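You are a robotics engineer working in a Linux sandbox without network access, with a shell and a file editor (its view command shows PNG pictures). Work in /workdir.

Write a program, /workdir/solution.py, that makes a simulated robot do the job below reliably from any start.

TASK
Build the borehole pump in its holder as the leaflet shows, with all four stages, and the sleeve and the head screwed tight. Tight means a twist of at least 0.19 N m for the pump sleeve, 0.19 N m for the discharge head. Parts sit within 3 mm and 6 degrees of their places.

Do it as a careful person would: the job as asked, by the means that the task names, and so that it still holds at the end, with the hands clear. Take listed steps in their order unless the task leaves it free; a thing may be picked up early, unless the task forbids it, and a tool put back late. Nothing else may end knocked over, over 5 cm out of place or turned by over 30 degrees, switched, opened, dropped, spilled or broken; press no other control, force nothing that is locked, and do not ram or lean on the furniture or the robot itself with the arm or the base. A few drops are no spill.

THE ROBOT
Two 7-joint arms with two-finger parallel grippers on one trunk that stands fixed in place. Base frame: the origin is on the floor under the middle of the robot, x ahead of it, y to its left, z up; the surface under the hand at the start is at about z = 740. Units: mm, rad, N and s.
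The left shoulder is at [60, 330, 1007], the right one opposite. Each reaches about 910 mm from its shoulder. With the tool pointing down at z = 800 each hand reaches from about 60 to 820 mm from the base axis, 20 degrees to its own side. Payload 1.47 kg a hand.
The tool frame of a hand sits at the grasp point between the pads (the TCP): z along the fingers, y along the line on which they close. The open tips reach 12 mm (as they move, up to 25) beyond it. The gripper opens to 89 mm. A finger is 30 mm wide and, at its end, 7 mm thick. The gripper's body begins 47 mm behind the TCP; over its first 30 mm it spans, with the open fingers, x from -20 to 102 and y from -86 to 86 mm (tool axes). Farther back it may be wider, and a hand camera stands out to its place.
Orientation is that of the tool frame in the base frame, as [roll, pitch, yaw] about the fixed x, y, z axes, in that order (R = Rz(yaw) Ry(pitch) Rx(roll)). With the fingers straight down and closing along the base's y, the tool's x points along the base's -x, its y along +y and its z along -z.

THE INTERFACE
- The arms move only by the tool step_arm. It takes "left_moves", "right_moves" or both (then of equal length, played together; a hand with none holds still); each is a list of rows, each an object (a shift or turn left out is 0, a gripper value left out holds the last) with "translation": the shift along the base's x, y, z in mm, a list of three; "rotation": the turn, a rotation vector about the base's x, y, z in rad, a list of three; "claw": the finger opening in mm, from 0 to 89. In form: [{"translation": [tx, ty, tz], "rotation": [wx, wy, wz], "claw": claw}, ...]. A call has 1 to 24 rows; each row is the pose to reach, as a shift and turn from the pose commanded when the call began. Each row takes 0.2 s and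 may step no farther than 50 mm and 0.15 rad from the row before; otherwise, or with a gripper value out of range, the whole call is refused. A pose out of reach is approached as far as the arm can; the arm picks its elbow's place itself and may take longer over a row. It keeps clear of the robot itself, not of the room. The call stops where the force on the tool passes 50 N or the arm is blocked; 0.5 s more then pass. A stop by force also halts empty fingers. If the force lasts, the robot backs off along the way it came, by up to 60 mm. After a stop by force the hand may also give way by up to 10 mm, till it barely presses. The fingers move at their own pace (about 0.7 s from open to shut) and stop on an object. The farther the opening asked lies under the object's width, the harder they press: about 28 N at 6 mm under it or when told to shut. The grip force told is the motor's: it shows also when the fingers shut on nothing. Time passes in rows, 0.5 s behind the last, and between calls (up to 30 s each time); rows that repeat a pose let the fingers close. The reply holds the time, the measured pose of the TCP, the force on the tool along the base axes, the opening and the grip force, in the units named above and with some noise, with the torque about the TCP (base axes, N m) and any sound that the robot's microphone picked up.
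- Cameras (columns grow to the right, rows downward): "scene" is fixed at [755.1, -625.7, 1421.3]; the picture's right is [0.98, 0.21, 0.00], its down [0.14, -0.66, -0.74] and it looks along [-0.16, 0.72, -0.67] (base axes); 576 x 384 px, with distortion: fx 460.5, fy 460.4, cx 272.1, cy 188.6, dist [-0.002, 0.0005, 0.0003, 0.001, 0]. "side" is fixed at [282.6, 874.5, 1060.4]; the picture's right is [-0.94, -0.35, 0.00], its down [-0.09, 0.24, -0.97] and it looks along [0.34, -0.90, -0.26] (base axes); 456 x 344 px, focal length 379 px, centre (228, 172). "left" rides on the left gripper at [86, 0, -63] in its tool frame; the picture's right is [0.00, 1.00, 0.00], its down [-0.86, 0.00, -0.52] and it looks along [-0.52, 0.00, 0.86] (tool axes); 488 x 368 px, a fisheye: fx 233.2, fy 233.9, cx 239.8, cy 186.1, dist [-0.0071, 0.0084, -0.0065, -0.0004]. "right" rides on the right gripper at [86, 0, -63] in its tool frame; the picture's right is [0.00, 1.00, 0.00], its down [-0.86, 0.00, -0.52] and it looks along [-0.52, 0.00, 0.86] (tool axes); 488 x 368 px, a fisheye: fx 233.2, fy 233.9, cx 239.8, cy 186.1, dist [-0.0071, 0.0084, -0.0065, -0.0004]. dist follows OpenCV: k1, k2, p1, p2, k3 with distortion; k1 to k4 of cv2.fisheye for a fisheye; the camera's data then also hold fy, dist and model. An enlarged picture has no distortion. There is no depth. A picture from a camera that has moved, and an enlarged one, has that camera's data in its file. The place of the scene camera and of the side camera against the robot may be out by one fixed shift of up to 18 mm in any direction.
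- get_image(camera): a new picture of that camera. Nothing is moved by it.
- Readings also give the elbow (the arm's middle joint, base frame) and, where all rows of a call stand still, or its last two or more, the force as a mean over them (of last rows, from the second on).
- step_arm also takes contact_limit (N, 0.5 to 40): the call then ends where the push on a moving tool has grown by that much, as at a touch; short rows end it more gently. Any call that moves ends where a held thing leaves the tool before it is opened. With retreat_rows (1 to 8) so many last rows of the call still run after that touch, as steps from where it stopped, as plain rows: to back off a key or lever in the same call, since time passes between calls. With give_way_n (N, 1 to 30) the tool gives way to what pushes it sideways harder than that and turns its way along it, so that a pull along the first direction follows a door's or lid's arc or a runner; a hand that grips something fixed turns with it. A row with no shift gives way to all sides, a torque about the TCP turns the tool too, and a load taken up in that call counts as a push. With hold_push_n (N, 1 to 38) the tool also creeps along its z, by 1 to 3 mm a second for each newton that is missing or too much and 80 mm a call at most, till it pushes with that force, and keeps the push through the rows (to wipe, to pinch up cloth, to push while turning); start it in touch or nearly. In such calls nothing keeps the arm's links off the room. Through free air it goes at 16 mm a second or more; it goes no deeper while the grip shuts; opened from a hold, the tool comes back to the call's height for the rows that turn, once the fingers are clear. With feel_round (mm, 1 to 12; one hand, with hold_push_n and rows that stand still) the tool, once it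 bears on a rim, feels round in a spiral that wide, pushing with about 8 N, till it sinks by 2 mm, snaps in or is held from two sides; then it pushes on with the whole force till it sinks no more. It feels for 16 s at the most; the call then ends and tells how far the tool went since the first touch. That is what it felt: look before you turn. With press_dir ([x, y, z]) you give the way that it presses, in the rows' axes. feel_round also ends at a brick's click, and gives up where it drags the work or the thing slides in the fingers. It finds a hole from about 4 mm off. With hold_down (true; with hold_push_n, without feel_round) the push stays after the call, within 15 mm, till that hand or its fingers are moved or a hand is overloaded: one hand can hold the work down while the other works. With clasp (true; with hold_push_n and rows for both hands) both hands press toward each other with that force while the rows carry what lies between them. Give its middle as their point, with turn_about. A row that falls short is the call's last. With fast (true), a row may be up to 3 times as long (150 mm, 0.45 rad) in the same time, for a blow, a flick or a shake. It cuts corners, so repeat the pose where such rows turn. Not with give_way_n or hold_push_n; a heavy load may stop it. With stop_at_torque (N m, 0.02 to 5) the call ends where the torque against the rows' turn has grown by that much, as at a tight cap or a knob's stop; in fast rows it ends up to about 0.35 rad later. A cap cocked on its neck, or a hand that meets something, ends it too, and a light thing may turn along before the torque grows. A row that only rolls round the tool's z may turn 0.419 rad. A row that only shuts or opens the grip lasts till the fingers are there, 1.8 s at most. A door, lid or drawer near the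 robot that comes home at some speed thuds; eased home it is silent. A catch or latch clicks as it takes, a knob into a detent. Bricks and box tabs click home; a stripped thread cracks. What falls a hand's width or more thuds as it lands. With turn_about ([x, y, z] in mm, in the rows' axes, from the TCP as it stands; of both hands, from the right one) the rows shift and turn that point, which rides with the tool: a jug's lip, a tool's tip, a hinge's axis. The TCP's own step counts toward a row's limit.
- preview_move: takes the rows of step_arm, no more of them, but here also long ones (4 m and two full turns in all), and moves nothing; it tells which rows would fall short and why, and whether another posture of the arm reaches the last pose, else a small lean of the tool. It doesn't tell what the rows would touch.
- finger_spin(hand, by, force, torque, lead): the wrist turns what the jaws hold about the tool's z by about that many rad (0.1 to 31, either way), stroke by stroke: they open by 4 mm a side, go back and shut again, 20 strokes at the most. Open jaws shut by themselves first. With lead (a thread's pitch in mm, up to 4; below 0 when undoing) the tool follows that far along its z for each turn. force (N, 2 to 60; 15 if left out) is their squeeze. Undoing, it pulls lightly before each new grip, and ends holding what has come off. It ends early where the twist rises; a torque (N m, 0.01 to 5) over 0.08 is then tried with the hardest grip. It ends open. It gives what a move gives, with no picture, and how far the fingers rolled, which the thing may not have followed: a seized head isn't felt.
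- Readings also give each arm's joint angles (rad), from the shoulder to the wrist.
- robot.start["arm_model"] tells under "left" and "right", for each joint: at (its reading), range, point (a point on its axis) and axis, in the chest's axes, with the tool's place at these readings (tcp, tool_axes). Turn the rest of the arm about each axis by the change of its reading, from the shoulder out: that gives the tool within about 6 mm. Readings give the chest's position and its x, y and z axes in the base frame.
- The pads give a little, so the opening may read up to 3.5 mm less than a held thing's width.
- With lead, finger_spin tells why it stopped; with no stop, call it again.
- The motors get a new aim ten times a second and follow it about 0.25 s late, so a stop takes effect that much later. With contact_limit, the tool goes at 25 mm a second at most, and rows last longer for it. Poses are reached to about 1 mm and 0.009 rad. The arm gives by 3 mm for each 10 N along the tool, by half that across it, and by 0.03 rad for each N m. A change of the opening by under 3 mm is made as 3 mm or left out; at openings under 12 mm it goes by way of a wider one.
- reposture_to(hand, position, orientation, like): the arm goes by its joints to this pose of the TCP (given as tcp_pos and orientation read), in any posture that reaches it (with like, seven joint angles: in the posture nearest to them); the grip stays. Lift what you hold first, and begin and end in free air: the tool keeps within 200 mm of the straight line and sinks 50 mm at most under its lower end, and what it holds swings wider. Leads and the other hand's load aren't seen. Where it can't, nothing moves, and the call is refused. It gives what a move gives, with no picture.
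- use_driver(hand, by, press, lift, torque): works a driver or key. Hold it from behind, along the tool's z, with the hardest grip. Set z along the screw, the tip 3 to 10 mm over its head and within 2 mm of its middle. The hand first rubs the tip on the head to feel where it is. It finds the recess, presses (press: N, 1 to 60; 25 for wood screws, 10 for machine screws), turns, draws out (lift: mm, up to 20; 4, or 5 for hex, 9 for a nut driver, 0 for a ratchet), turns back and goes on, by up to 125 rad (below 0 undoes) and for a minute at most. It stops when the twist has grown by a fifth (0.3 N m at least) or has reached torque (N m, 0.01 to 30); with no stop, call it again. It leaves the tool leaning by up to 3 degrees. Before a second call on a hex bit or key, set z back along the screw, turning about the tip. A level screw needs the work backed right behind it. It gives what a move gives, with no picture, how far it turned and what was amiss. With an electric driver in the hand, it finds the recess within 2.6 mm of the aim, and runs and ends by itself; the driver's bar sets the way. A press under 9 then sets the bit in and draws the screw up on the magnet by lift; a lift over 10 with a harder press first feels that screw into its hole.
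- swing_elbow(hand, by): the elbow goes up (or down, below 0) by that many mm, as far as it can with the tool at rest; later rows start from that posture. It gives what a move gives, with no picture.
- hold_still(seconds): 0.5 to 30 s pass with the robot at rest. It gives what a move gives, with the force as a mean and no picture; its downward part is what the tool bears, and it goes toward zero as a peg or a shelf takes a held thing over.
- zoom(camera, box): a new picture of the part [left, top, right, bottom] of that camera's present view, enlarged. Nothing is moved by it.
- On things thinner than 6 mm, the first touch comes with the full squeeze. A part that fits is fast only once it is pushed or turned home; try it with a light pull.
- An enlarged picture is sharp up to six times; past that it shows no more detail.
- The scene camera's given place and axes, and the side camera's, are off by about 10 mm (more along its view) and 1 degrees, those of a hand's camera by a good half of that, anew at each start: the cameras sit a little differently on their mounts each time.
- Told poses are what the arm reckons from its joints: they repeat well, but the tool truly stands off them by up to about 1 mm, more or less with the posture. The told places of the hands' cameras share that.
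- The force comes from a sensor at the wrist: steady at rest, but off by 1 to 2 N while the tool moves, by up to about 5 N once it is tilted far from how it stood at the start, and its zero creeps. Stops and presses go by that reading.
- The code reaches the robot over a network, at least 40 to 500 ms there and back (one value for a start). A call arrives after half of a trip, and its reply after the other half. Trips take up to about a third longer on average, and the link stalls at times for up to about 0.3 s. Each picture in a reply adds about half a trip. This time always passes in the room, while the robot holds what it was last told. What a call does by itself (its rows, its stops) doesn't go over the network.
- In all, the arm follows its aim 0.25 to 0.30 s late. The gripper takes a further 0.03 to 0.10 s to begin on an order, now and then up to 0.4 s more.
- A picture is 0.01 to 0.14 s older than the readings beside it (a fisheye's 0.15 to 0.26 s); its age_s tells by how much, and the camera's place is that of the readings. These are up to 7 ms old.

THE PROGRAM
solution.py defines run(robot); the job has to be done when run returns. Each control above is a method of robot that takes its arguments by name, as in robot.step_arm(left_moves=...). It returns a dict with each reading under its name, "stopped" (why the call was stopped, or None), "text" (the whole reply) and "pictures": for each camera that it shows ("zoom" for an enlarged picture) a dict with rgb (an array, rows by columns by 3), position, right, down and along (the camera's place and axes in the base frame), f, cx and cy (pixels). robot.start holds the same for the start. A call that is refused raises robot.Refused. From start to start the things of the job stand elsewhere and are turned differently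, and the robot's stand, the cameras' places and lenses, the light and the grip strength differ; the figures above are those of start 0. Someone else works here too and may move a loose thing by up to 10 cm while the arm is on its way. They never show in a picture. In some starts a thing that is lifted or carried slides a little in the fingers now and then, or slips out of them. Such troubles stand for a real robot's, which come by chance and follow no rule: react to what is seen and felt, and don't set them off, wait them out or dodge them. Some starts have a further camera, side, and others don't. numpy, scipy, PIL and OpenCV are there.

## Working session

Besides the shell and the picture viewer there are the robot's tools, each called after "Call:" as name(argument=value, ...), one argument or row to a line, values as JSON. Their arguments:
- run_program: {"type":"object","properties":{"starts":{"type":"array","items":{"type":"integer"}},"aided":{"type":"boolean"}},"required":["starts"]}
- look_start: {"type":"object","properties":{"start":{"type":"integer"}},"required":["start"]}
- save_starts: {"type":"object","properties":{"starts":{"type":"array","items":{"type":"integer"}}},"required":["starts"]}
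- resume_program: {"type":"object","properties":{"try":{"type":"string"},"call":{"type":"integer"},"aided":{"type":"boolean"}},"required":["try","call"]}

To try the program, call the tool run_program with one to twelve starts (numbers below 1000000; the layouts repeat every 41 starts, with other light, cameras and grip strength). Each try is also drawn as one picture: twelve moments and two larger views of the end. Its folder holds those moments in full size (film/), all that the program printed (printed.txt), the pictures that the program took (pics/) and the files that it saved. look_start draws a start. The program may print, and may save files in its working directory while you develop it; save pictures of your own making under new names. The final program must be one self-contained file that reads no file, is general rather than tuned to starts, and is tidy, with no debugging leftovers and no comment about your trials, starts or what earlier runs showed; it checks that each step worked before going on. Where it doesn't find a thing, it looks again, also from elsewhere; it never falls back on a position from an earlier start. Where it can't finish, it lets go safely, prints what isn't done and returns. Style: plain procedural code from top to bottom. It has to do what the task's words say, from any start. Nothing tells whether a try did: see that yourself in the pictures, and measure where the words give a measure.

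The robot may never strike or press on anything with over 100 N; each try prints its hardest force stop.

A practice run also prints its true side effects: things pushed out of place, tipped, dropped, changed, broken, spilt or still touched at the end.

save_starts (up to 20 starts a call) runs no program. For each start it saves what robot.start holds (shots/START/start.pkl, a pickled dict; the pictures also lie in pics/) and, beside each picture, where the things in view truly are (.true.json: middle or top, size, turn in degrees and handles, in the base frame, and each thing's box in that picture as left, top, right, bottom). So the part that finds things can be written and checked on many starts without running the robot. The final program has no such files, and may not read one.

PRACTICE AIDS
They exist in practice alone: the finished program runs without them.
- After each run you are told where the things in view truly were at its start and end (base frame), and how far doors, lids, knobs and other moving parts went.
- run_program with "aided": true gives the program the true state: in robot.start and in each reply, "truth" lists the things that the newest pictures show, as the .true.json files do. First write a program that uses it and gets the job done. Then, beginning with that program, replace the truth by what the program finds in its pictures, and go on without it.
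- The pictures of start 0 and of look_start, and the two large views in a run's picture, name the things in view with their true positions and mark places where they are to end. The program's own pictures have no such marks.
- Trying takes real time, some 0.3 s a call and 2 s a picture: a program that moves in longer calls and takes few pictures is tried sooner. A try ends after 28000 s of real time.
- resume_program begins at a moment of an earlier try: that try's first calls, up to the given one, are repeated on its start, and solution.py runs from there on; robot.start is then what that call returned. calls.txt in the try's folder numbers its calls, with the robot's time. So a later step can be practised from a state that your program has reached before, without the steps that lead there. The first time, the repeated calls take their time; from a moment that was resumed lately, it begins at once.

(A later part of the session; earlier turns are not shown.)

```bash
cd /workdir && cat src/b_shape.py src/d_cam.py src/e_see.py
```

```text
# ---------------------------------------------------------------- the pump

# The leaflet's order, with the height of each part's foot over the table once it is in place.
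STEPS = [('body', 8), ('screen', 18), ('impeller', 54), ('diffuser', 54), ('impeller', 74), ('diffuser', 74),
         ('impeller', 94), ('diffuser', 94), ('impeller', 114), ('diffuser', 114), ('spider', 134),
         ('bush', 134), ('seat', 150), ('poppet', 161), ('sleeve', 42), ('head', 170)]
# How far short of its seat a part may stop and yet be guided home when it is let go.
SLACK = {'body': 4, 'impeller': 14, 'diffuser': 14, 'bush': 10, 'seat': 7, 'poppet': 4, 'head': 2}
HEAVY = ('body', 'sleeve', 'head')
LATE = ('spider', 'bush', 'seat', 'poppet', 'sleeve', 'head')
SHAFT_TIP = 154  # its height over the table
# How far over its seat a threaded part rests before it is screwed down; the pitch; the twist asked (N m).
THREAD = {'sleeve': 5.0, 'head': 4.0}
PITCH = 1.5
TIGHT = 0.19

# Sections of the parts: (radius, height) corners, counter-clockwise. A third entry marks a corner
# that shows as an edge from every side.
SECTION = {
    'body': [(0, 0), (28.5, 0), (28.5, 8), (29, 8), (29, 9.8, 1), (25.3, 10), (25.3, 13), (15, 13), (15, 33.3),
             (25.3, 33.3), (25.3, 44.5), (23.8, 46, 1), (5.5, 46), (5.5, 123), (4, 126), (4, 144), (2, 146), (0, 146)],
    'screen': [(26.2, 0, 1), (28.9, 0, 1), (28.9, 24, 1), (26.2, 24, 1)],
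    'impeller': [(5.6, 0, 1), (19.9, 0, 1), (19.9, 9, 1), (11.8, 9.8, 1), (11.8, 2), (8.5, 2), (8.5, 18.3),
                 (7.8, 19), (5.6, 19, 1)],
    'diffuser': [(21, 1), (22, 0, 1), (24.8, 0, 1), (25.3, 0.5), (25.3, 19), (24.3, 20), (22.3, 20), (22.3, 15),
                 (11, 15), (11, 20), (9, 20, 1), (9, 12, 1), (21, 12)],
    'spider': [(7.3, 1), (8.3, 0), (11.5, 0), (11.5, 6), (21, 6), (21, 0), (24.3, 0), (25.3, 1), (25.3, 15),
               (24.3, 16), (21, 16), (21, 10), (11.5, 10), (11.5, 16), (8.3, 16), (7.3, 15)],
    'bush': [(4.3, 0, 1), (6, 0), (7, 1), (7, 16), (8.9, 16), (8.9, 23.2), (8.1, 24, 1), (4.3, 24, 1)],
    'seat': [(9.6, 1.5), (11, 0, 1), (24.8, 0, 1), (25.3, 0.5), (25.3, 17), (24.4, 18), (14.5, 18.2, 1),
             (12.5, 18.2, 1), (9.6, 15.3)],
    'poppet': [(0, 0), (7.5, 0), (9, 1.5), (9, 7.5), (15, 7.5), (15, 11), (13, 12.3), (6, 12.3), (6, 27),
               (5, 28), (0, 28)],
    'sleeve': [(26.2, 0, 1), (28.9, 0, 1), (28.9, 136, 1), (26.2, 136, 1)],
    'head': [(18, 0, 1), (24, 0), (25.5, 1.5), (25.5, 8.2), (28.9, 8.2), (28.9, 21.5), (26.5, 24, 1),
             (21.3, 24), (21.3, 43), (20.5, 44), (14.3, 44, 1), (12.9, 42.6, 1), (12.9, 22), (18, 22)],
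}
# Rims that show from above, as (radius, height).
RIMS = {'body': [(24.5, 46), (28.7, 4)], 'screen': [(27.5, 24)], 'impeller': [(19.9, 9)], 'diffuser': [(24.8, 19)],
        'spider': [(24.8, 15)], 'bush': [(8.7, 23)], 'seat': [(25, 17)], 'poppet': [(15, 10)],
        'sleeve': [(27.5, 136)], 'head': [(28.5, 22)]}
# How the parts are told apart: a ring on the top (radius, height); the ranges of that ring's red, blue
# and brightness against the table, and of the middle's unevenness.
LOOKS = {
    'body': ((15, 46), (-0.06, 0.05), (-0.07, 0.07), (-0.4, 0.9), (0.17, 9)),
    'screen': ((27.5, 24), (-0.06, 0.05), (-0.07, 0.07), (-0.4, 0.9), (0, 0.07)),
    'impeller': ((16, 9.4), (-0.04, 0.07), (-0.16, -0.04), (0.3, 0.8), (0, 9)),
    'diffuser': ((17, 17), (-0.5, -0.12), (0.13, 0.4), (-0.5, 0.1), (0, 9)),
    'spider': ((16, 12), (-0.05, 0.1), (-0.1, 0.05), (-2.5, -0.6), (0, 9)),
    'bush': ((6.8, 24), (-0.05, 0.28), (-0.8, -0.1), (-0.5, 0.8), (0, 9)),
    'seat': ((20, 18), (-0.7, -0.28), (-0.55, -0.28), (-0.2, 0.4), (0, 9)),
    'poppet': ((9, 12.3), (0.08, 0.22), (-1.3, -0.7), (0.0, 0.5), (0, 9)),
    'head': ((25, 24), (0.05, 0.32), (-1.0, -0.25), (-0.6, 0.7), (0, 9)),
}

# Where a standing part is gripped: its width there, the finger tips' height, and the lowest they may come.
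GRIP = {'body': (10, 80, 50), 'screen': (57.5, 14, 2), 'impeller': (40, 1.5, 1.5), 'diffuser': (50, 10, 2),
        'spider': (50, 6, 2), 'bush': (17.7, 16, 2), 'seat': (50.4, 8, 2), 'poppet': (12, 16, 13.5),
        'sleeve': (58, 107, 2), 'head': (57, 11, 2)}
# Grips on a standing part: the hand's tilt, and how far the part sits off the pads' middle.
UPRIGHT_GRIPS = [(0, 0), (0.26, 0), (-0.26, 0), (0.44, 0), (-0.44, 0), (0.62, 0), (0, 9), (0, -9), (0.85, 0)]
# For a part that does not stand: where it can be gripped (height, width), and its axis' tilt when it lies.
BANDS = {'body': [(62, 10), (75, 10)], 'screen': [(12, 57.5)], 'impeller': [(4.5, 40)], 'diffuser': [(10, 50)],
         'spider': [(8, 50)], 'bush': [(20, 17.7), (17.5, 17.7)], 'seat': [(9, 50.4)],
         'poppet': [(21, 12), (9.3, 30)], 'sleeve': [(40, 58), (68, 58), (96, 58)], 'head': [(15, 57)]}
LYING = dict.fromkeys(SECTION, np.pi / 2) | {'body': 1.69, 'bush': 1.45, 'poppet': 0.84}

S = SimpleNamespace()  # what is known of the robot and the table; see begin()


class Trouble(Exception):
    """A step went wrong; the text tells how."""


# ---------------------------------------------------------------- pictures

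def corrected(view, error):
    """The view with its camera shifted and turned by a mounting error."""
    return dict(view, eye=view['told_eye'] + view['told_axes'] @ error[:3],
                axes=view['told_axes'] @ turn(error[3:6]))


def project(view, points):
    """The pixels at which points show in a view."""
    local = (points - view['eye']) @ view['axes']
    return local[..., :2] * (view['f'] / np.maximum(local[..., 2:], 1.0)) + view['centre']


def look(hand, target, radius):
    """An enlarged picture of a ball round the target from the hand's camera, once the arm is at rest."""
    call('hold_still', seconds=0.5)
    tcp, rot = pose(hand)
    lens = S.lens[hand]
    camera = corrected({'told_eye': tcp + rot @ CAMERA_PLACE, 'told_axes': rot @ CAMERA_AXES},
                       S.mount[hand])
    local = (target - camera['eye']) @ camera['axes']
    off = max(np.hypot(*local[:2]), 1e-6)
    middle = local[:2] / off * np.arctan2(off, local[2]) * lens['f'] + [lens['cx'], lens['cy']]
    half = min(lens['f'] * np.arctan(radius / np.linalg.norm(local)), 170)
    middle = np.clip(middle, half, np.array(lens['rgb'].shape[1::-1]) - half)
    frame = [int(v) for v in (*(middle - half), *(middle + half))]
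    return prepared(call('zoom', camera=hand, box=frame)['pictures']['zoom'], S.mount[hand])


def edge_field(rgb):
    """Edges as complex numbers: the size tells how clear they are, the angle is their doubled way."""
    level = np.log(rgb + 25)
    across, down = cv2.Sobel(level, -1, 1, 0) / 8, cv2.Sobel(level, -1, 0, 1) / 8
    power = (across ** 2 + down ** 2).sum(2) + 0.03 ** 2
    return ((down ** 2 - across ** 2).sum(2) - 2j * (across * down).sum(2)) / power


def prepared(picture, error):
    """A view: the camera, the smoothed picture, its edges and the colour of the table in it."""
    rgb = cv2.GaussianBlur(np.asarray(picture['rgb'], np.float32), (0, 0), 0.9)
    u, _, vt = np.linalg.svd(np.transpose([picture['right'], picture['down'], picture['along']]))
    return corrected({'told_eye': np.array(picture['position']), 'told_axes': u @ vt,
                      'f': picture['f'], 'centre': np.array([picture['cx'], picture['cy']]),
                      'rgb': rgb, 'edges': edge_field(rgb), 'free': np.ones(rgb.shape[:2], np.float32),
                      'grey': np.median(rgb[::4, ::4], (0, 1))}, error)


def viewpoint(target, rot, slant, distance):
    """Where the tool stands for its camera to see the target, slant away from the tool's axis."""
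    return target - rot @ (CAMERA_PLACE + distance * np.array([-np.sin(slant), 0, np.cos(slant)]))


# ---------------------------------------------------------------- outlines

def corners(kind):
    return np.array([corner[:2] for corner in SECTION[kind]], float)


def outline(kind, eye, spacing=3.0):
    """Points and tangents of the edges that a part shows to an eye, in the part's own axes."""
    section = corners(kind)
    sides = np.roll(section, -1, 0) - section
    normals = sides[:, ::-1] * [1, -1]
    far, toward = np.hypot(*eye[:2]), np.arctan2(eye[1], eye[0])
    rows = []
    for i, (r, z) in enumerate(section):
        angles = np.linspace(-np.pi, np.pi, int(2 * np.pi * r / spacing), endpoint=False)
        facing = [n[0] * (far * np.cos(angles) - r) + n[1] * (eye[2] - z) > 0
                  for n in (normals[i - 1], normals[i])]
        convex = normals[i - 1] @ sides[i] < 0
        shown = facing[0] | facing[1] if len(SECTION[kind][i]) > 2 else (facing[0] != facing[1]) & convex
        rows += [(r, z, a, 0, 0, 1) for a in angles[shown]]
        if normals[i, 0] > 0:
            grazing = (r - normals[i, 1] / normals[i, 0] * (eye[2] - z)) / max(far, 1e-6)
            length = np.linalg.norm(sides[i])
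            count = int(length * far / np.linalg.norm(eye) / spacing + 0.5) * (abs(grazing) < 1)
            rows += [(*(section[i] + sides[i] * (k + 0.5) / count), sign * np.arccos(grazing),
                      *(sides[i] / length), 0) for k in range(count) for sign in (1, -1)]
    r, z, angle, outward, upward, round_ = np.transpose(rows)
    cos, sin = np.cos(angle + toward), np.sin(angle + toward)
    points = np.stack([r * cos, r * sin, z], 1)
    tangents = np.stack([outward * cos - round_ * sin, outward * sin + round_ * cos, upward], 1)
    solid = cv2.fillPoly(np.zeros((640, 160), np.uint8), [np.int32(section * 4)], 1)
    solid = cv2.erode(solid, np.ones((3, 3), np.uint8))
    rays = (eye - points) / np.linalg.norm(eye - points, axis=1, keepdims=True)
    probes = points[:, None] + rays[:, None] * np.geomspace(1.5, 140, 60)[:, None]
    hidden = sample(solid, np.stack([np.hypot(probes[..., 0], probes[..., 1]), probes[..., 2]], -1) * 4)
    return points[~hidden.any(1)], tangents[~hidden.any(1)]


def sample(image, pixels):
    """Nearest pixel values, zero outside the image."""
    u, v = np.rint(pixels[..., 0]).astype(int), np.rint(pixels[..., 1]).astype(int)
    inside = (u >= 0) & (u < image.shape[1]) & (v >= 0) & (v < image.shape[0])
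    values = image[v * inside, u * inside]
    values[~inside] = 0
    return values


def edge_match(view, points, tangents):
    """How well the picture's edges follow these points (last but one axis): 0 to 1."""
    pixels = project(view, points)
    along = (project(view, points + 0.2 * tangents) - pixels) @ [1, 1j]
    doubled = along ** 2 / (np.abs(along) ** 2 + 1e-9)
    return (sample(view['edges'], pixels) * doubled.conj()).real.mean(-1)


def softened(view, blur):
    """The view with its edges blurred, so that a rough guess matches too."""
    real, imaginary = (cv2.GaussianBlur(part(view['edges']), (0, 0), blur) for part in (np.real, np.imag))
    return dict(view, edges=real + 1j * imaginary)


def edge_pixels(view, points, tangents, reach):
    """The picture's nearest strong edge across each point: pixels, normals and weights."""
    pixels = project(view, points)
    along = project(view, points + 0.2 * tangents) - pixels
    along /= np.linalg.norm(along, axis=1, keepdims=True) + 1e-9
    across = along[:, ::-1] * [1, -1]
    scale = view['f'] / np.median((points - view['eye']) @ view['axes'][:, 2])
    reach = max(reach * scale, 1.0)
    steps = np.arange(-np.ceil(2 * reach) - 1, np.ceil(2 * reach) + 1.1, 0.5)
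    strips = [np.float32(pixels[:, None] + steps[:, None] * across[:, None] + side * along[:, None])
              for side in (-1.5, 0, 1.5)]
    colour = np.mean([cv2.remap(view['rgb'], strip, None, cv2.INTER_LINEAR,
                                borderMode=cv2.BORDER_REPLICATE) for strip in strips], 0)
    slope = np.linalg.norm(colour[:, 2:] - colour[:, :-2], axis=2)
    before, at, after = slope[:, :-2], slope[:, 1:-1], slope[:, 2:]
    rank = np.sqrt(at) * (at >= before) * (at >= after) * np.exp(-0.5 * (steps[2:-2] / reach) ** 2)
    best = (np.arange(len(points)), rank.argmax(1))
    bend = np.minimum(before[best] - 2 * at[best] + after[best], -1e-6)
    offset = steps[2:-2][best[1]] + np.clip(0.25 * (before[best] - after[best]) / bend, -0.5, 0.5)
    inside = sample(np.ones(view['rgb'].shape[:2]), pixels)
    weight = np.minimum(at[best] / (0.06 * colour.mean((1, 2)) + 1), 1) * inside * (rank.max(1) > 0)
    return pixels + offset[:, None] * across, across, weight / scale


def refine(sights, start, steps, reaches=(1.5, 0.8, 0.5)):
    """Fits numbers to edges. sights(numbers) gives a (view, points, tangents) for each picture."""
    numbers, steps = np.array(start, float), np.array(steps, float)
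    for reach in reaches:
        found = [edge_pixels(*sight, reach) for sight in sights(numbers)]

        def misses(change):
            return np.concatenate(
                [((project(view, points) - pixels) * across).sum(1) * weight
                 for (view, points, _), (pixels, across, weight) in zip(sights(numbers + change * steps), found)]
                + [0.05 * change])
        numbers = numbers + steps * least_squares(misses, np.zeros(len(steps)), loss='cauchy',
                                                  f_scale=reach / 2).x
    return numbers
```

```bash
cd /workdir && cat src/f_find.py; cat t41.py; cat t36.py; cat src/y_flip.py src/y_drop.py; cat dev.py
```

```text
# ---------------------------------------------------------------- finding things

def thing(kind, place, rot=np.eye(3)):
    """Something on the table: the middle of its foot and its axes."""
    return SimpleNamespace(kind=kind, place=np.array(place, float), rot=rot)


def chart(views, height, measure):
    """A measure of the pictures, laid flat on the plane at this height: the mean over the views."""
    total, count = 0, 1e-3
    cells = np.float32([[150, 300], [150, 400], [250, 300], [250, 400]])
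    for view in views:
        pixels = project(view, np.c_[CHART_CORNER + cells * CELL, [height] * 4])
        warp = cv2.getPerspectiveTransform(np.float32(pixels), cells)
        flat = cv2.warpPerspective(view['rgb'] / np.float32(view['grey'] / 128), warp, CHART_SIZE,
                                   borderMode=cv2.BORDER_REPLICATE)
        seen = cv2.warpPerspective(view['free'], warp, CHART_SIZE)
        total, count = total + measure(flat) * seen, count + seen
    return total / count


def peaks(field, pattern, reach, yaws, count):
    """The best places (x, y, yaw, score) of a pattern, given in its own axes, on a chart."""
    span = np.arange(-reach, reach + 1, CELL)
    scores = []
    for yaw in yaws:
        kernel = pattern((span + 1j * span[:, None]) * np.exp(-1j * yaw))
        if np.iscomplexobj(field):
            kernel = kernel * np.exp(2j * yaw)
        scores.append(sum(cv2.filter2D(np.float32(part(field)), -1, np.float32(part(kernel)))
                          for part in (np.real, np.imag)[:1 + np.iscomplexobj(field)]))
    best = np.max(scores, 0)
    rows, columns = np.nonzero(best == cv2.dilate(best, np.ones((9, 9))))
    order = np.argsort(-best[rows, columns])[:count]
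    return [(*(CHART_CORNER + [column * CELL, row * CELL]), yaws[np.argmax([s[row, column] for s in scores])],
             best[row, column]) for row, column in zip(rows[order], columns[order])]


def box(local, half_x, half_y):
    return (np.abs(local.real) < half_x) & (np.abs(local.imag) < half_y)


def contrast(inside, around):
    """A pattern that sets the mean inside against the mean round it."""
    around = around & ~inside
    return inside / inside.sum() - around / around.sum()


def find_leaflet(views):
    """The middle of the leaflet's lower edge and its axes."""
    light = chart(views, TABLE + 5, lambda rgb: np.clip(np.log(rgb.mean(2) / 128 + 1e-3), -0.2, 0.3))
    x, y, yaw, _ = peaks(light, lambda at: contrast(box(at - 6, 6, 210), box(at, 12, 230)), 240,
                         np.arange(-0.5, 0.51, 0.025), 1)[0]
    return thing('leaflet', [x, y, TABLE], turn([0, 0, yaw]))


def find_holder(views):
    """The holder, found by its blue plate; None if the views show none."""
    blue = chart(views, TABLE + 8, lambda rgb: np.clip(np.log((rgb[..., 2] + 9) / (rgb[..., 0] + 9)), 0, 0.3))

    def plate(at):
        return contrast(box(at, 45, 70) & ~(box(at, 32, 39) & ~box(at, 22, 29)), box(at, 53, 78))
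    x, y, yaw, score = peaks(blue, plate, 100, np.arange(-1.6, 1.6, 0.05), 1)[0]
    return thing('holder', [x, y, TABLE], turn([0, 0, yaw])) if score > 0.06 else None


def holder_edges(eye):
    """The far edges of the holder's plate and frame, in its own axes."""
    points, tangents = [], []
    for half, height in (((45.05, 69.9), 6.65), ((31.7, 38.7), 14.9)):
        for axis, sign in ((0, 1), (0, -1), (1, 1), (1, -1)):
            if sign * eye[axis] < half[axis] - 4:
                along = np.eye(3)[1 - axis]
                middle = sign * half[axis] * np.eye(3)[axis] + height * UP
                points += [middle + along * half[1 - axis] * share for share in np.linspace(-0.9, 0.9, 20)]
                tangents += [along] * 20
    return np.array(points), np.array(tangents)


def shifts(reach, step):
    """A square grid of level shifts."""
    span = np.arange(-reach, reach + step / 2, step)
    return np.array([(x, y, 0.0) for x in span for y in span])


def finger_edges(tcp, tool):
    """Edges of the fingers, 50 mm open, in the base frame."""
    lines = np.array([[(-12, 25.35, 21.55), (12, 25.35, 21.55)], [(15, 32.6, 20), (15, 32.6, 12)],
                      [(15, 28, 20.95), (15, 31, 20.95)]])
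    lines = np.vstack([lines, lines * [1, -1, 1]]) @ tool.T
    ways = np.tile(lines[:, 1] - lines[:, 0], (60, 1))
    points = tcp + np.tile(lines[:, 0], (60, 1)) + np.linspace(0, 1, len(ways))[:, None] * ways
    return points, ways / np.linalg.norm(ways, axis=1, keepdims=True)


def fit_mount(views, holder, close_view, close_edges):
    """The camera's mounting error and the holder's pose that fit views of the holder and the fingers."""
    edges = [holder_edges((view['eye'] - holder.place) @ holder.rot) for view in views]

    def sights(numbers):
        rot = turn([0, 0, numbers[8]]) @ holder.rot
        place = holder.place + [*numbers[6:8], 0]
        return [(corrected(view, numbers), points @ rot.T + place, tangents @ rot.T)
                for view, (points, tangents) in zip(views, edges)] + [(corrected(close_view, numbers), *close_edges)]
    steps, seen = np.array([4, 4, 8, 0.01, 0.01, 0.01, 10, 10, 0.05]), []
    near = np.vstack([shifts(14, 0.5) + depth * UP for depth in range(-20, 21, 2)]) @ close_view['axes'].T
    for (view, points, tangents), offsets in zip(sights(np.zeros(9)), [shifts(24, 1)] * len(views) + [near]):
        few = slice(None, None, 7 if offsets is near else 1)
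        best = edge_match(softened(view, 2), points[few] + offsets[:, None], tangents[few]).argmax()
        seen.append(project(view, points + offsets[best]))
    rough = least_squares(lambda change: np.concatenate(
        [(project(view, points) - pixels).ravel() for (view, points, _), pixels in zip(sights(change * steps), seen)]
        + [10 * change]), np.zeros(9), loss='soft_l1', f_scale=3).x
    numbers = refine(sights, rough * steps, steps, (2, 1.2, 0.8, 0.5))
    placed = thing('holder', holder.place + [*numbers[6:8], 0], turn([0, 0, numbers[8]]) @ holder.rot)
    return numbers[:6], placed, [edge_match(*sight) for sight in sights(numbers)]


def ring(radius, height):
    angles = np.linspace(0, 2 * np.pi, 24, endpoint=False)
    return np.c_[radius * np.cos(angles), radius * np.sin(angles), [height] * 24]


def edges_of(part, view):
    """The outline that a part shows in a view, in the base frame."""
    eye = (view['eye'] - part.place) @ part.rot
    points, tangents = holder_edges(eye) if part.kind == 'holder' else outline(part.kind, eye)
    return points @ part.rot.T + part.place, tangents @ part.rot.T


def wall(sleeve, view):
    """Lines of points along the side of the sleeve that faces the camera."""
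    eye = (view['eye'] - sleeve.place) @ sleeve.rot
    angles = np.arctan2(eye[1], eye[0]) + np.linspace(-1.15, 1.15, 24)
    lines = np.array([[29 * heading(angle) + z * UP for z in range(12, 125, 2)] for angle in angles])
    return sleeve.place + lines @ sleeve.rot.T


def likeness(part, view, reach):
    """How like the part the picture is near its place (None: out of view), and the best shift."""
    points, tangents = edges_of(part, view)
    if sample(view['free'], project(view, points)).mean() < (0.7 if part.kind == 'sleeve' else 0.9):
        return None
    offsets = shifts(reach, 1.0)
    matches = edge_match(view, points + offsets[:, None], tangents)
    score, place = matches.max(), part.place + offsets[matches.argmax()]
    if part.kind == 'sleeve':
        sheen = edge_match(view, wall(part, view) + place - part.place, part.rot[:, 2]).mean()
        score += 0.5 * sheen - 0.2 - 0.1 * upright(part)
    elif upright(part):
        top, around = (np.median(sample(view['rgb'], project(view, place + ring(*at))), 0) + 5
                       for at in (LOOKS[part.kind][0], (corners(part.kind)[:, 0].max() + 14, 0)))
        red, green, blue = np.log(top / (view['grey'] + 5))
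        inner = sample(view['rgb'], project(view, place + np.vstack([ring(6, 12), ring(10, 12)])))
        looks = [red - green, blue - green, np.log(top[1] / around[1]), np.log(inner[:, 1] + 10).std()]
        score -= np.abs(looks - np.clip(looks, *np.transpose(LOOKS[part.kind][1:]))) @ [2, 2, 0.5, 2]
    return score, offsets[matches.argmax()]


def leaning(yaw, tilt):
    """The axes of a part whose own axis is tilted toward yaw."""
    return turn([0, 0, yaw]) @ turn([0, tilt, 0])


def upright(part):
    return part.rot[2, 2] > 0.99


def resting(kind, middle, rot):
    """A part on the table, with these axes and its middle over a point."""
    place = np.array([*middle[:2], 0]) - middle_of(thing(kind, [0, 0, 0], rot))
    place[2] = TABLE + (corners(kind) @ [np.hypot(*rot[:2, 2]), -rot[2, 2]]).max()
    return thing(kind, place, rot)


def candidates(views, kind):
    """Poses worth a closer test: standing where a rim shows, and for the sleeve lying as well."""
    parts = []
    for radius, height in RIMS[kind]:
        found = peaks(chart(views, TABLE + height, edge_field),
                      lambda at: -np.exp(-((np.abs(at) - radius) / 2) ** 2 + 2j * np.angle(at)), 34, [0],
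                      3 if kind == 'sleeve' else 20)
        parts += [thing(kind, [x, y, TABLE]) for x, y, _, _ in found]
    if kind == 'sleeve':
        found = peaks(chart(views, TABLE + 45, edge_field),
                      lambda at: contrast(box(at, 68, 26), box(at, 80, 26)) + box(at, 68, 26) / 1770,
                      100, np.arange(-1.6, 1.6, 0.05), 3)
        parts += [resting(kind, (x, y), leaning(yaw + change, np.pi / 2))
                  for x, y, yaw, _ in found for change in (-0.06, 0, 0.06)]
    return parts


def gap(part, points):
    """How far points are from the part's outer hull."""
    local = (points - part.place) @ part.rot
    if part.kind == 'leaflet':
        return np.maximum(local @ [-np.cos(0.45), 0, np.sin(0.45)], np.abs(local[..., 1]) - 212) - 5
    if part.kind == 'holder':
        plate, frame, bolt = ((0, 0, 0), (45, 70, 8)), ((0, 0, 0), (32, 39, 16)), ((33, 58, 0), (6, 6, 13))
        return np.min([np.linalg.norm(np.maximum(np.abs(np.abs(local) - middle) - half, 0), axis=-1)
                       for middle, half in (plate, frame, bolt)], 0)
    far, section = np.hypot(local[..., 0], local[..., 1]), corners(part.kind)
    blocks = [(section[section[:, 1] >= top, 0].max(), top) for top in set(section[:, 1])]
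    return np.min([np.hypot(np.maximum(far - radius, 0), local[..., 2] - np.clip(local[..., 2], 0, top))
                   for radius, top in blocks], 0)


def middle_of(part):
    return part.place + part.rot[:, 2] * {'sleeve': 68, 'body': 25, 'head': 20}.get(part.kind, 11)


def skin(part, margin=0):
    """Points round a part or the leaflet, in the base frame."""
    if part.kind == 'leaflet':
        points = np.array([(x, y, z) for x, z in ((0, 5), (142, 266)) for y in (-210, 210)])
    else:
        points = np.vstack([ring(radius + margin, height)[::2] for radius, height in corners(part.kind)])
    return part.place + points @ part.rot.T


def without(view, things):
    """The view with these things blanked out."""
    free = view['free'].copy()
    for points in [skin(other, 5) for other in things]:
        if ((points - view['eye']) @ view['axes'][:, 2]).min() > 10:
            cv2.fillConvexPoly(free, cv2.convexHull(np.int32(project(view, points))), 0)
    return dict(view, free=free)


def find_parts(views, wanted, least=0.3):
    """The parts that the views show as they are laid out, of each kind as many as are wanted at the most."""
    views = [without(view, [S.leaflet]) for view in views]
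    rated, parts = [], []
    for kind in set(wanted):
        for part in candidates(views, kind):
            if gap(S.holder, middle_of(part) * [1, 1, 0] + TABLE * UP) == 0:
                continue
            near = [view for view in views if sample(view['free'], project(view, middle_of(part)[None]))[0]]
            results = [likeness(part, view, {'sleeve': 10, 'body': 6}.get(kind, 3)) for view in near]
            results = [result for result in results if result]
            if results:
                scores = [score for score, _ in results]
                part.place = part.place + results[np.argmax(scores)][1]
                part.score = (max(scores) + np.mean(scores)) / 2
                rated.append(part)
    for part in sorted(rated, key=lambda part: 0.2 * (part.kind == 'bush') - part.score):
        apart = all(gap(other, middle_of(part)) > 4 and gap(part, middle_of(other)) > 4 for other in parts)
        if part.score > least and apart and sum(p.kind == part.kind for p in parts) < wanted.count(part.kind):
            parts.append(part)
    return parts


def strays(views, kind):
    """Places where the views show something of this kind's colour that no known thing accounts for."""
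    views = [without(view, [S.leaflet] + S.stack + S.parts) for view in views]
    if kind == 'sleeve':
        found = find_parts(views, [kind] * 2, 0.2)
        note('stray sleeve', [(middle_of(part), part.score) for part in found])
        return [middle_of(part) for part in found]
    red, blue, light = LOOKS[kind][1:4]

    def measure(rgb):
        level = np.log(rgb + 5)
        tint = np.dstack([level[..., 0] - level[..., 1], level[..., 2] - level[..., 1], level[..., 1] - np.log(133)])
        off = np.abs(tint - np.clip(tint, *np.transpose([red, blue, light]))) @ [10, 10, 2]
        return np.abs(edge_field(rgb)) * cv2.dilate(np.exp(-off ** 2), np.ones((3, 3)))
    radius = corners(kind)[:, 0].max() + 4
    field = chart(views, TABLE + 15, measure)
    found = peaks(field, lambda at: contrast(np.abs(at) < radius, np.abs(at) < 2 * radius), 66, [0], 12)
    found = [(score / (1 + 2 * (gap(S.holder, np.array([x, y, TABLE])) < 5)), x, y) for x, y, _, score in found]
    places = []
    for score, x, y in sorted(found, reverse=True):
        if score > 0.05 and all(np.hypot(x - place[0], y - place[1]) > 40 for place in places):
            places.append(np.array([x, y, TABLE + 15]))
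            note('stray', kind, x, y, score)
    return places


def settle(part, views):
    """Fits a part's place and axis to the views. Returns how many edge points bear it out, and their share."""
    skew = np.cross(views[0]['axes'][:, 2], views[-1]['axes'][:, 2])
    for reaches in ((3, 2), (1.2, 0.7)):
        middle, edges = middle_of(part), [edges_of(part, view) for view in views]

        def moved(numbers):
            rot = turn(part.rot[:, :2] @ numbers[3:5])
            return rot, middle - rot @ middle + numbers[:3]

        def sights(numbers):
            rot, shift = moved(numbers)
            return [(dict(view, eye=view['eye'] + sign * numbers[5] * skew), points @ rot.T + shift, tangents @ rot.T)
                    for view, (points, tangents), sign in zip(views, edges, (1, -1))]
        numbers = refine(sights, np.zeros(6), [2, 2, 1, 0.1, 0.1, 1], reaches)
        views, (rot, shift) = [sight[0] for sight in sights(numbers)], moved(numbers)
        part.place, part.rot = rot @ part.place + shift, rot @ part.rot
< truncated lines 298-353 >
...hit():
            l=np.abs((skin(part)-S.holder.place)@S.holder.rot)
            return (l<[45,70,7]).all(1).any(),(l<[33,40,16]).all(1).any() or (np.abs(l-[33,58,0])<[7,7,13]).all(1).any()
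        if hit()[0]:
            if not (np.abs((middle_of(part)-S.holder.place)@S.holder.rot)[:2]<[45,70]).all(): continue
            part.place[2]+=7.1
        if not hit()[1] and min(gap(o,skin(part)).min() for o in S.stack)>0 and np.linalg.norm(xy-S.holder.place[:2])>40: break
    S.parts=[part];t=time.time()
    cost=plan_upright([part])[0] if upright(part) else plan_across(part,cross_grips(kind))[0]
    return kind,tilt,np.isfinite(cost),time.time()-t,(middle_of(part)-S.holder.place).round()
if __name__=='__main__':
    with Pool(os.cpu_count()) as pool: R=pool.map(trial,[(k,s) for k in ('impeller','diffuser','spider','bush','seat','poppet','head') for s in range(24)])
    for k in dict.fromkeys(r[0] for r in R):
        print(k,{round(float(t),2):f"{sum(r[2] for r in R if r[:2]==(k,t))}/{sum(r[:2]==(k,t) for r in R)}" for t in sorted({r[1] for r in R if r[0]==k})},'max s',round(max(r[3] for r in R if r[0]==k),1))
        if len(sys.argv)>1: print('   ',[(round(float(r[1]),1),*map(int,r[4][:2])) for r in R if r[0]==k and not r[2]])
from dev import *
import dev
d='runs/059_start100030';setup(100030%41 if 0 else 0)
V=survey(d);print(S.holder.place,S.mount)
S.barred={h:[] for h in HANDS};S.held=None
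S.stack=[thing(k,[*S.holder.place[:2],TABLE+z]) for k,z in STEPS[:13]];S.parts=[]
calls=[int(l.split()[0]) for l in open(f'{d}/calls.txt') if 'zoom' in l]
fs=dict(zip(calls,sorted(glob.glob(f'{d}/pics/*zoom.png'))))
for hand in HANDS:
    views=[load(fs[n],S.mount[hand]) for n in (429,434)]
    p=fit_pose('poppet',np.array([548,2,755.]),views,0)
    if p: print(hand,p.place,p.rot[:,2],np.arccos(p.rot[2,2]));part=p
pickle.dump((S.holder,S.leaflet,part),open('tmp/poppet30.pkl','wb'))
grips=cross_grips('poppet');print(len(grips),sorted({(g.side,round(g.tilt,1),bool(g.stands),bool(g.lies)) for g in grips}))
print(plan_across(part,grips)[:2])
rows=[]
for spin in range(30):
    axes=part.rot@turn([0,0,spin*np.pi/15])
    for g in grips:
        P=part.place+g.points@axes.T;R=axes@g.rot
        if R[2,2]<-0.4 and P[:,2].min()>TABLE+1:
            pts=part.place+axes@g.place+gripper(26)@R.T
            rows.append((min(gap(o,pts).min() for o in [S.holder]+S.stack),gap(S.holder,pts).min(),spin,g.side,g.tilt,R[2,2],g.cost))
for r in sorted(rows,reverse=True)[:12]: print(np.array(r))


def shot(name, views, extra):
    import pickle
    pickle.dump(dict(extra, views=[dict({k: v for k, v in view.items() if k not in ('edges', 'free', 'rgb')}, rgb=np.uint8(view['rgb'])) for view in views]), open(name + '.pkl', 'wb'))


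real_fit = fit_pose


def fit_pose(kind, middle, views):
    things = true_things(kind)
    t = min(things, key=lambda t: np.linalg.norm(t['centre'] - middle)) if things else None
    shot(f'study_{S.count}', views, dict(kind=kind, middle=middle, truth=t))
    part = real_fit(kind, middle, views)
    note('TRUE', kind, t and (t['centre'], t['tilt']))
    S.true = t
    return part


def again(part):
    S.parts = [p for p in S.parts if p is not part]
    kind = part.kind
    known = list(S.parts)
    take_stock(middle_of(part))
    new = [p for p in S.parts if not any(p is q for q in known) and p.kind == kind][0]
    if S.true and abs(np.degrees(np.arccos(np.clip(new.rot[2, 2], -1, 1))) - S.true['tilt']) > 100 and kind not in ('screen', 'spider', 'sleeve'):
        note('WRONG WAY', kind)
        vars(new).update(vars(reversed_(new)))
    return new


def run(robot):
    begin(robot)
    rng = np.random.default_rng(int(S.holder.place[0] * 100))
    for kind in KINDS:
        try:
            free_hand()
            part = min([p for p in S.parts if p.kind == kind], key=lambda p: np.linalg.norm(p.place - [500, 50, 740]))
            part = again(part) if kind == 'sleeve' else part
            if kind == 'sleeve':
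                read_arrow(part)
                stand_up(part)
                part = again(S.parts[-1])
                read_arrow(part)
                note('ARROW', S.arrow_read, part.rot[2, 2])
                continue
            grips = cross_grips(kind)
            imp = grips
            for inverted in (False, True)[:1 + (kind not in ('screen', 'spider', 'body'))]:
                cost, hand, grip, axes = plan_across(part, [g for g in grips if g.stands and g.lies and g.side] if kind != 'impeller' else [g for g in imp if g.stands])
                note('FLIP', kind, inverted, cost)
                if not np.isfinite(cost):
                    break
                part.rot = axes
                take(hand, part, (part.place + axes @ grip.place, axes @ grip.rot))
                top = corners(kind)[:, 1].max()
                inv = [g for g in grips if g.lies and g.side == grip.side and g.tilt > 2.1 and g.points[:, 2].max() < top - 1]
                if inverted and not inv:
                    note('no inverted grip', kind)
                if kind == 'impeller':
                    spot = [p for p in free_spots() if SIDE[hand] * p[1] > -50][0]
                    travel(hand, spot + (125 if inverted else 70) * UP, aim(SIDE[hand] * np.pi / 2, 1.5 if inverted else 1.2))
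                    if inverted:
                        line(hand, pose(hand)[0], aim(SIDE[hand] * np.pi / 2, 1.5) @ turn([0, 0, 1.5]))
                        line(hand, pose(hand)[0], aim(SIDE[hand] * np.pi / 2, 1.5) @ turn([0, 0, 2.6]))
                    part = let_go()
                    S.parts.append(part)
                    inv = None
                else:
                    part = put_down(leaning(0, LYING[kind]), (inv[0].place, inv[0].rot) if inverted and inv else None)
                if inverted and inv:
                    place = part.place + part.rot @ inv[0].place
                    line(hand, place, part.rot @ inv[0].rot, touch=8)
                    close_on(hand, part, place)
                    part = put_down(leaning(0, np.pi))
                draw_back(hand)
                part = again(part)
                if not upright(part):
                    note('STAND', kind, stand_up(part))
                    part = S.parts[-1]
        except (Trouble, IndexError, ValueError) as trouble:
            note('TROUBLE', trouble)


KINDS = ['sleeve', 'impeller', 'impeller', 'diffuser']  #'diffuser', 'impeller', 'seat', 'bush', 'poppet', 'head', 'spider', 'screen', 'body']


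def shot(name, view, extra):
    import pickle
    pickle.dump(dict({k: v for k, v in view.items() if k not in ('edges', 'free', 'rgb')}, rgb=np.uint8(view['rgb']), **extra), open(name + '.pkl', 'wb'))


def run(robot):
    begin(robot)
    rng = np.random.default_rng(int(S.holder.place[0] * 100))
    done = set()
    for n, part in enumerate(sorted(S.parts, key=lambda p: rng.random())):
        if part.kind in ('sleeve',):
            continue
        try:
            cost, hand, part, grip = plan_upright([part])
            if cost > 3:
                continue
            take(hand, part, grip)
            other = HANDS[hand == 'left']
            if part.kind not in done and UNDER:
                done.add(part.kind)
                rot = aim(SIDE[hand] * np.pi / 2, 1.35)
                travel(hand, np.array([480, SIDE[hand] * 40, 1010]), rot)
                middle = middle_of(carried())
                rot = aim(-SIDE[hand] * np.pi / 2, 1.35)
                line(other, np.array([480, -SIDE[hand] * 330, 1010]), aim(np.pi))
                swing(other, np.array([480, -SIDE[hand] * 200, 1010]), rot)
                line(other, viewpoint(middle, rot, 0.3, 230), rot)
                shot('under_' + part.kind, look(other, middle, 50), dict(part=carried()))
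                line(other, np.array([480, -SIDE[hand] * 250, 1010]), rot)
            spot = free_spots(40)[:20][rng.integers(20)] * [0, 1, 1] * [1, 0.7, 1] + [rng.uniform(450, 620), 0, 0]
            rot = turn([0, 0, np.pi - yaw_of(grip[1])]) @ grip[1]
            speed = rng.choice([0, 20, 40]) * heading(rng.uniform(0, 6.28))
            travel(hand, spot + 225 * UP - 3 * speed, rot)
            width, S.held = S.held.width, None
            call('step_arm', **{hand + '_moves': [dict(translation=(speed * i).tolist(), claw=width + 4 if i > 2 else width - 8) for i in range(1, 6)]})
            call('hold_still', seconds=3)
            view = view_from(spot, bearing(nearer_hand(spot), spot) + [2.5, np.pi, 3.8], (0, 0.25, 0.5), 370, 190)
            things = true_things()
            new = [t for t in things if t['kind'] == part.kind and all(np.linalg.norm(p.place[:2] - t['centre'][:2]) > 8 for p in S.parts)]
            note('DROP', part.kind, np.linalg.norm(speed), [(np.array(t['centre']) - spot, t['tilt']) for t in new])
            shot(f'drop_{n}_top', view, dict(things=things, new=new, kind=part.kind, parts=S.parts))
            for t in new[:1]:
                S.parts.append(thing(part.kind, [*t['centre'][:2], TABLE]))
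                for k, side in enumerate((0.9, -0.9) * (t['tilt'] > 5)):
                    centre = np.array(t['centre'])
                    view = view_from(centre, bearing(nearer_hand(centre), centre) + np.pi + side + np.array([-0.3, 0, 0.3]), (0.7, 0.5), 240, 70)
                    if view:
                        shot(f'drop_{n}_side{k}', view, dict(new=new, kind=part.kind))
        except Trouble as trouble:
            note('TROUBLE', trouble)
            if S.held:
                set_aside()


UNDER = True
import json,glob,pickle,sys,numpy as np,cv2
from PIL import Image
np.set_printoptions(precision=2,suppress=True,linewidth=170)
import os
exec(''.join(open(f).read() for f in sorted(glob.glob('/workdir/src/[a-l]_*.py'))))
NAMES={'inlet body':'body','inlet screen':'screen','stage impeller':'impeller','stage diffuser':'diffuser','bearing spider':'spider','flanged shaft bush':'bush','valve seat':'seat','valve poppet':'poppet','pump sleeve':'sleeve','discharge head':'head'}
def note(*a): pass
def truth(s):
    T={}
    for f in glob.glob(f'/workdir/shots/{s%41}/pics/*.true.json'):
        for t in json.load(open(f))['things']:
            if t['name'] in NAMES: T[(t['name'],tuple(t['centre']))]=dict(t,kind=NAMES[t['name']])
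    return list(T.values())
def load(f,err=np.zeros(6)):
    p=json.load(open(f.replace('.png','.json')));p['rgb']=np.array(Image.open(f).convert('RGB'))
    v=prepared(p,err);v['raw']=p['rgb'];v['file']=f;return v
def draw(v,P,col=(255,0,0),k=1,im=None):
    if im is None: im=cv2.resize(v['raw'],None,fx=k,fy=k,interpolation=cv2.INTER_CUBIC)
    for u in (project(v,P)+0.5)*k-0.5: cv2.circle(im,(int(u[0]*16),int(u[1]*16)),16,col,-1,cv2.LINE_AA,4)
    return im
def sheet(ims,cols,out='/workdir/tmp/a.png'):
    h=max(i.shape[0] for i in ims);w=max(i.shape[1] for i in ims);M=np.zeros((h*((len(ims)+cols-1)//cols),w*cols,3),np.uint8)
    for k,i in enumerate(ims): M[k//cols*h:k//cols*h+i.shape[0],k%cols*w:k%cols*w+i.shape[1]]=i
    Image.fromarray(M).save(out)
def setup(s=0):
    d=pickle.load(open(f'/workdir/shots/{s}/start.pkl','rb'));S.arms=d['arm_model'];S.chest=np.array(d['chest position']);S.now=d
def surveys():
    """(start, views) with calibrated cameras where the run has calibration pictures"""
    out=[]
    for d in sorted(glob.glob('/workdir/runs/02[56]_start*')):
        s=int(d.split('start')[-1]);fs=sorted(glob.glob(d+'/pics/*zoom.png'));V=[load(f) for f in fs]
        if len(fs)>=16:
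            c=d+'/mount.npy'
            if not os.path.exists(c):
                h=find_holder(V[:8]);np.save(c,[fit_mount(V[12:16],h)[0],fit_mount(V[8:12],h)[0]])
            m=np.load(c);V=[corrected(v,m[i//4]) for i,v in enumerate(V[:8])]
        out.append((s,V[:8],len(fs)>=16))
    return out
def calsets(pattern):
    out=[]
    for d in sorted(glob.glob(pattern)):
        fs=sorted(glob.glob(d+'/pics/*zoom.png'))
        if len(fs)<18: continue
        V=[load(f) for f in fs[:18]];h=find_holder(V[:8])
        for hand,o in (('right',8),('left',13)):
            out.append(dict(name=d[-7:]+hand,views=[V[o],V[o+1],V[o+2],V[o+3+('028' in d)]],fingers=V[o+4-('028' in d)],holder=h))
    return out
def runviews(d,word):
    """(note words, calibrated view, holder) for each note line holding the word"""
    calls=np.array([float(l.split()[1]) for l in open(f'{d}/calls.txt') if 'zoom' in l])
    fs=sorted(glob.glob(f'{d}/pics/*zoom.png'));M={}
    for c in calsets(d):
        v=c['fingers'];R=v['told_axes']@CAMERA_AXES.T;tcp=v['told_eye']-R@CAMERA_PLACE
        m,h,q=fit_mount(c['views'],c['holder'],v,finger_edges(tcp,R));M['right' if 'right' in c['name'] else 'left']=m
    out=[];hand='left'
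    for l in open(f'{d}/notes.txt'):
        if ' plan ' in l or ' raise ' in l or ' relay ' in l: hand='right' if 'right' in l else 'left'
        if word in l:
            f=fs[np.argmin(np.abs(calls-int(l.split()[0])-0.5))];out.append((l.split(),load(f,M[hand]),h,hand))
    return out
def survey(d):
    fs=sorted(glob.glob(d+'/pics/*zoom.png'));c=d+'/mount2.pkl'
    if len(fs)<18: return None
    if not os.path.exists(c):
        M={}
        for cs in calsets(d):
            v=cs['fingers'];R=v['told_axes']@CAMERA_AXES.T;tcp=v['told_eye']-R@CAMERA_PLACE
            m,h,q=fit_mount(cs['views'],cs['holder'],v,finger_edges(tcp,R));M['right' if 'right' in cs['name'] else 'left']=m
        pickle.dump((M,h),open(c,'wb'))
    M,h=pickle.load(open(c,'rb'))
    V=[load(f,M['left' if i<4 else 'right']) for i,f in enumerate(fs[:8])]
    S.holder=h;S.mount=M;S.leaflet=find_leaflet(V);find_parts(V,[])
    return V
def unshot(f):
    v=pickle.load(open(f,'rb'));v['raw']=v['rgb'];v['rgb']=np.float32(v['rgb']);v['edges']=edge_field(v['rgb']);v['free']=np.ones(v['rgb'].shape[:2],np.float32);return v
def zooms(d):
    """call number -> view with the run's final mounts"""
    st=pickle.load(open(sorted(glob.glob(d+'/state_*.pkl'),key=lambda f:int(f.split('_')[-1][:-4]))[0],'rb'))
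    calls=[(int(l.split()[0]),float(l.split()[1])) for l in open(f'{d}/calls.txt') if 'zoom' in l and 'refused' not in l.lower()]
    fs=sorted(glob.glob(f'{d}/pics/*zoom.png'),key=lambda f:int(os.path.basename(f).split('_')[0]))
    def get(t):
        k=int(np.argmin([abs(c[1]-t-0.5) for c in calls]));j=json.load(open(fs[k].replace('.png','.json')))
        tr=[l.split() for l in open(d+'/trace.txt')];prev=[l for l in tr if float(l[1])<=calls[k][1]+0.01][-1]
        return load(fs[k],st['mount']['left' if prev[3]=='l' else 'right'])
    return get
def state(d,n):
    vars(S).update(pickle.load(open(f'{d}/state_{n}.pkl','rb')))
def studies(pattern='runs/03[7-9]_*/study_*.pkl'):
    out=[]
    for f in sorted(glob.glob(pattern)):
        d=pickle.load(open(f,'rb'));d['file']=f
        for v in d['views']:
            v['raw']=v['rgb'];v['rgb']=np.float32(v['rgb']);v['edges']=edge_field(v['rgb']);v['free']=np.ones(v['rgb'].shape[:2],np.float32)
        out.append(d)
    return out
```

```bash
cd /workdir && sed -n '/^def settle/,$p' src/f_find.py; cat t41.py
```

```text
def settle(part, views):
    """Fits a part's place and axis to the views. Returns how many edge points bear it out, and their share."""
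    skew = np.cross(views[0]['axes'][:, 2], views[-1]['axes'][:, 2])
    for reaches in ((3, 2), (1.2, 0.7)):
        middle, edges = middle_of(part), [edges_of(part, view) for view in views]

        def moved(numbers):
            rot = turn(part.rot[:, :2] @ numbers[3:5])
            return rot, middle - rot @ middle + numbers[:3]

        def sights(numbers):
            rot, shift = moved(numbers)
            return [(dict(view, eye=view['eye'] + sign * numbers[5] * skew), points @ rot.T + shift, tangents @ rot.T)
                    for view, (points, tangents), sign in zip(views, edges, (1, -1))]
        numbers = refine(sights, np.zeros(6), [2, 2, 1, 0.1, 0.1, 1], reaches)
        views, (rot, shift) = [sight[0] for sight in sights(numbers)], moved(numbers)
        part.place, part.rot = rot @ part.place + shift, rot @ part.rot
    matches = [(len(points), edge_match(view, points, tangents))
               for view in views for points, tangents in [edges_of(part, view)]]
    return sum(count * (match - 0.3) for count, match in matches), np.mean([match for _, match in matches])


def fit_pose(kind, middle, views, lift):
    """A part near a point, however it lies, as views from two sides show it; None if they show none."""
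    tilts = {'body': (0, 1.45, 1.57, 1.69), 'sleeve': (0, np.pi / 2)}.get(kind, np.linspace(0, np.pi, 13))
    size = np.hypot(*corners(kind).max(0) * [1, 0.6])
    soft = [softened(view, 1.2 * view['f'] / np.linalg.norm(middle - view['eye'])) for view in views]
    across, slides = np.vstack([view['axes'].T[:2] for view in views] + [0.2 * UP]), shifts(24, 2)
    tries = []
    for tilt in tilts:
        for yaw in np.linspace(0, 2 * np.pi, 1 + int(size * np.sin(tilt)), endpoint=False):
            part, score, found = resting(kind, middle, leaning(yaw, tilt)), 0, []
            part.place[2] += lift
            for view in soft:
                points, tangents = edges_of(part, view)
                matches = edge_match(view, points[::2] + (slides @ view['axes'].T)[:, None], tangents[::2])
                score += len(points) * (matches.max() - 0.1)
                found += [*slides[matches.argmax(), :2]]
            part.place = part.place + np.linalg.lstsq(across, found + [0], rcond=None)[0]
            tries.append((score, tilt, part))
    best = {tilt: part for _, tilt, part in sorted(tries, key=lambda option: option[0])}
    part = max(best.values(), key=lambda part: settle(part, views)[0])
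    share, part = max([(settle(twin, views)[1], twin) for twin in (part, reversed_(part))], key=lambda fit: fit[0])
    note('pose', kind, share, middle_of(part), np.degrees(np.arccos(part.rot[2, 2])))
    if kind in ('screen', 'spider') and part.rot[2, 2] < 0:
        part = reversed_(part)
    if abs(part.rot[2, 2]) > 0.99:
        middle, part.rot = middle_of(part), leaning(0, np.pi * (part.rot[2, 2] < 0))
        part.place = part.place + middle - middle_of(part)
    on_table = resting(kind, middle_of(part), part.rot)
    if share > 0.42 and part.place[2] > on_table.place[2] - 10:
        return on_table if part.place[2] < on_table.place[2] + 5 else part
    return None


def reversed_(part):
    """The same thing, its top taken for its foot."""
    return thing(part.kind, part.place + part.rot[:, 2] * corners(part.kind)[:, 1].max(), part.rot * [1, -1, -1])
from dev import *
import time
from multiprocessing import Pool
setup(0);S.holder,S.leaflet,p30=pickle.load(open('tmp/poppet30.pkl','rb'))
S.barred={h:[] for h in HANDS};S.held=None;S.parts=[]
def trial(a):
    kind,seed=a;rng=np.random.default_rng(seed)
    n=max(i for i,(k,_) in enumerate(STEPS) if k==kind)
    S.stack=[thing(k,[*S.holder.place[:2],TABLE+z]) for k,z in STEPS[:n]]
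    while True:
        tilt=rng.choice([0,LYING[kind],np.pi] if kind!='poppet' else [0,0.84,0.84,2.1])
        xy=S.holder.place[:2]+rng.uniform(-110,110,2)
        part=resting(kind,xy,leaning(rng.uniform(0,6.28),tilt))
        if np.linalg.norm(xy-S.holder.place[:2])>125: continue
        def hit():
            l=np.abs((skin(part)-S.holder.place)@S.holder.rot)
            return (l<[45,70,7]).all(1).any(),(l<[33,40,16]).all(1).any() or (np.abs(l-[33,58,0])<[7,7,13]).all(1).any()
        if hit()[0]:
            if not (np.abs((middle_of(part)-S.holder.place)@S.holder.rot)[:2]<[45,70]).all(): continue
            part.place[2]+=7.1
        if not hit()[1] and min(gap(o,skin(part)).min() for o in S.stack)>0 and np.linalg.norm(xy-S.holder.place[:2])>40: break
    S.parts=[part];t=time.time()
    cost=plan_upright([part])[0] if upright(part) else plan_across(part,cross_grips(kind))[0]
    return kind,tilt,np.isfinite(cost),time.time()-t,(middle_of(part)-S.holder.place).round()
if __name__=='__main__':
    with Pool(os.cpu_count()) as pool: R=pool.map(trial,[(k,s) for k in ('impeller','diffuser','spider','bush','seat','poppet','head') for s in range(24)])
    for k in dict.fromkeys(r[0] for r in R):
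        print(k,{round(float(t),2):f"{sum(r[2] for r in R if r[:2]==(k,t))}/{sum(r[:2]==(k,t) for r in R)}" for t in sorted({r[1] for r in R if r[0]==k})},'max s',round(max(r[3] for r in R if r[0]==k),1))
        if len(sys.argv)>1: print('   ',[(round(float(r[1]),1),*map(int,r[4][:2])) for r in R if r[0]==k and not r[2]])
```

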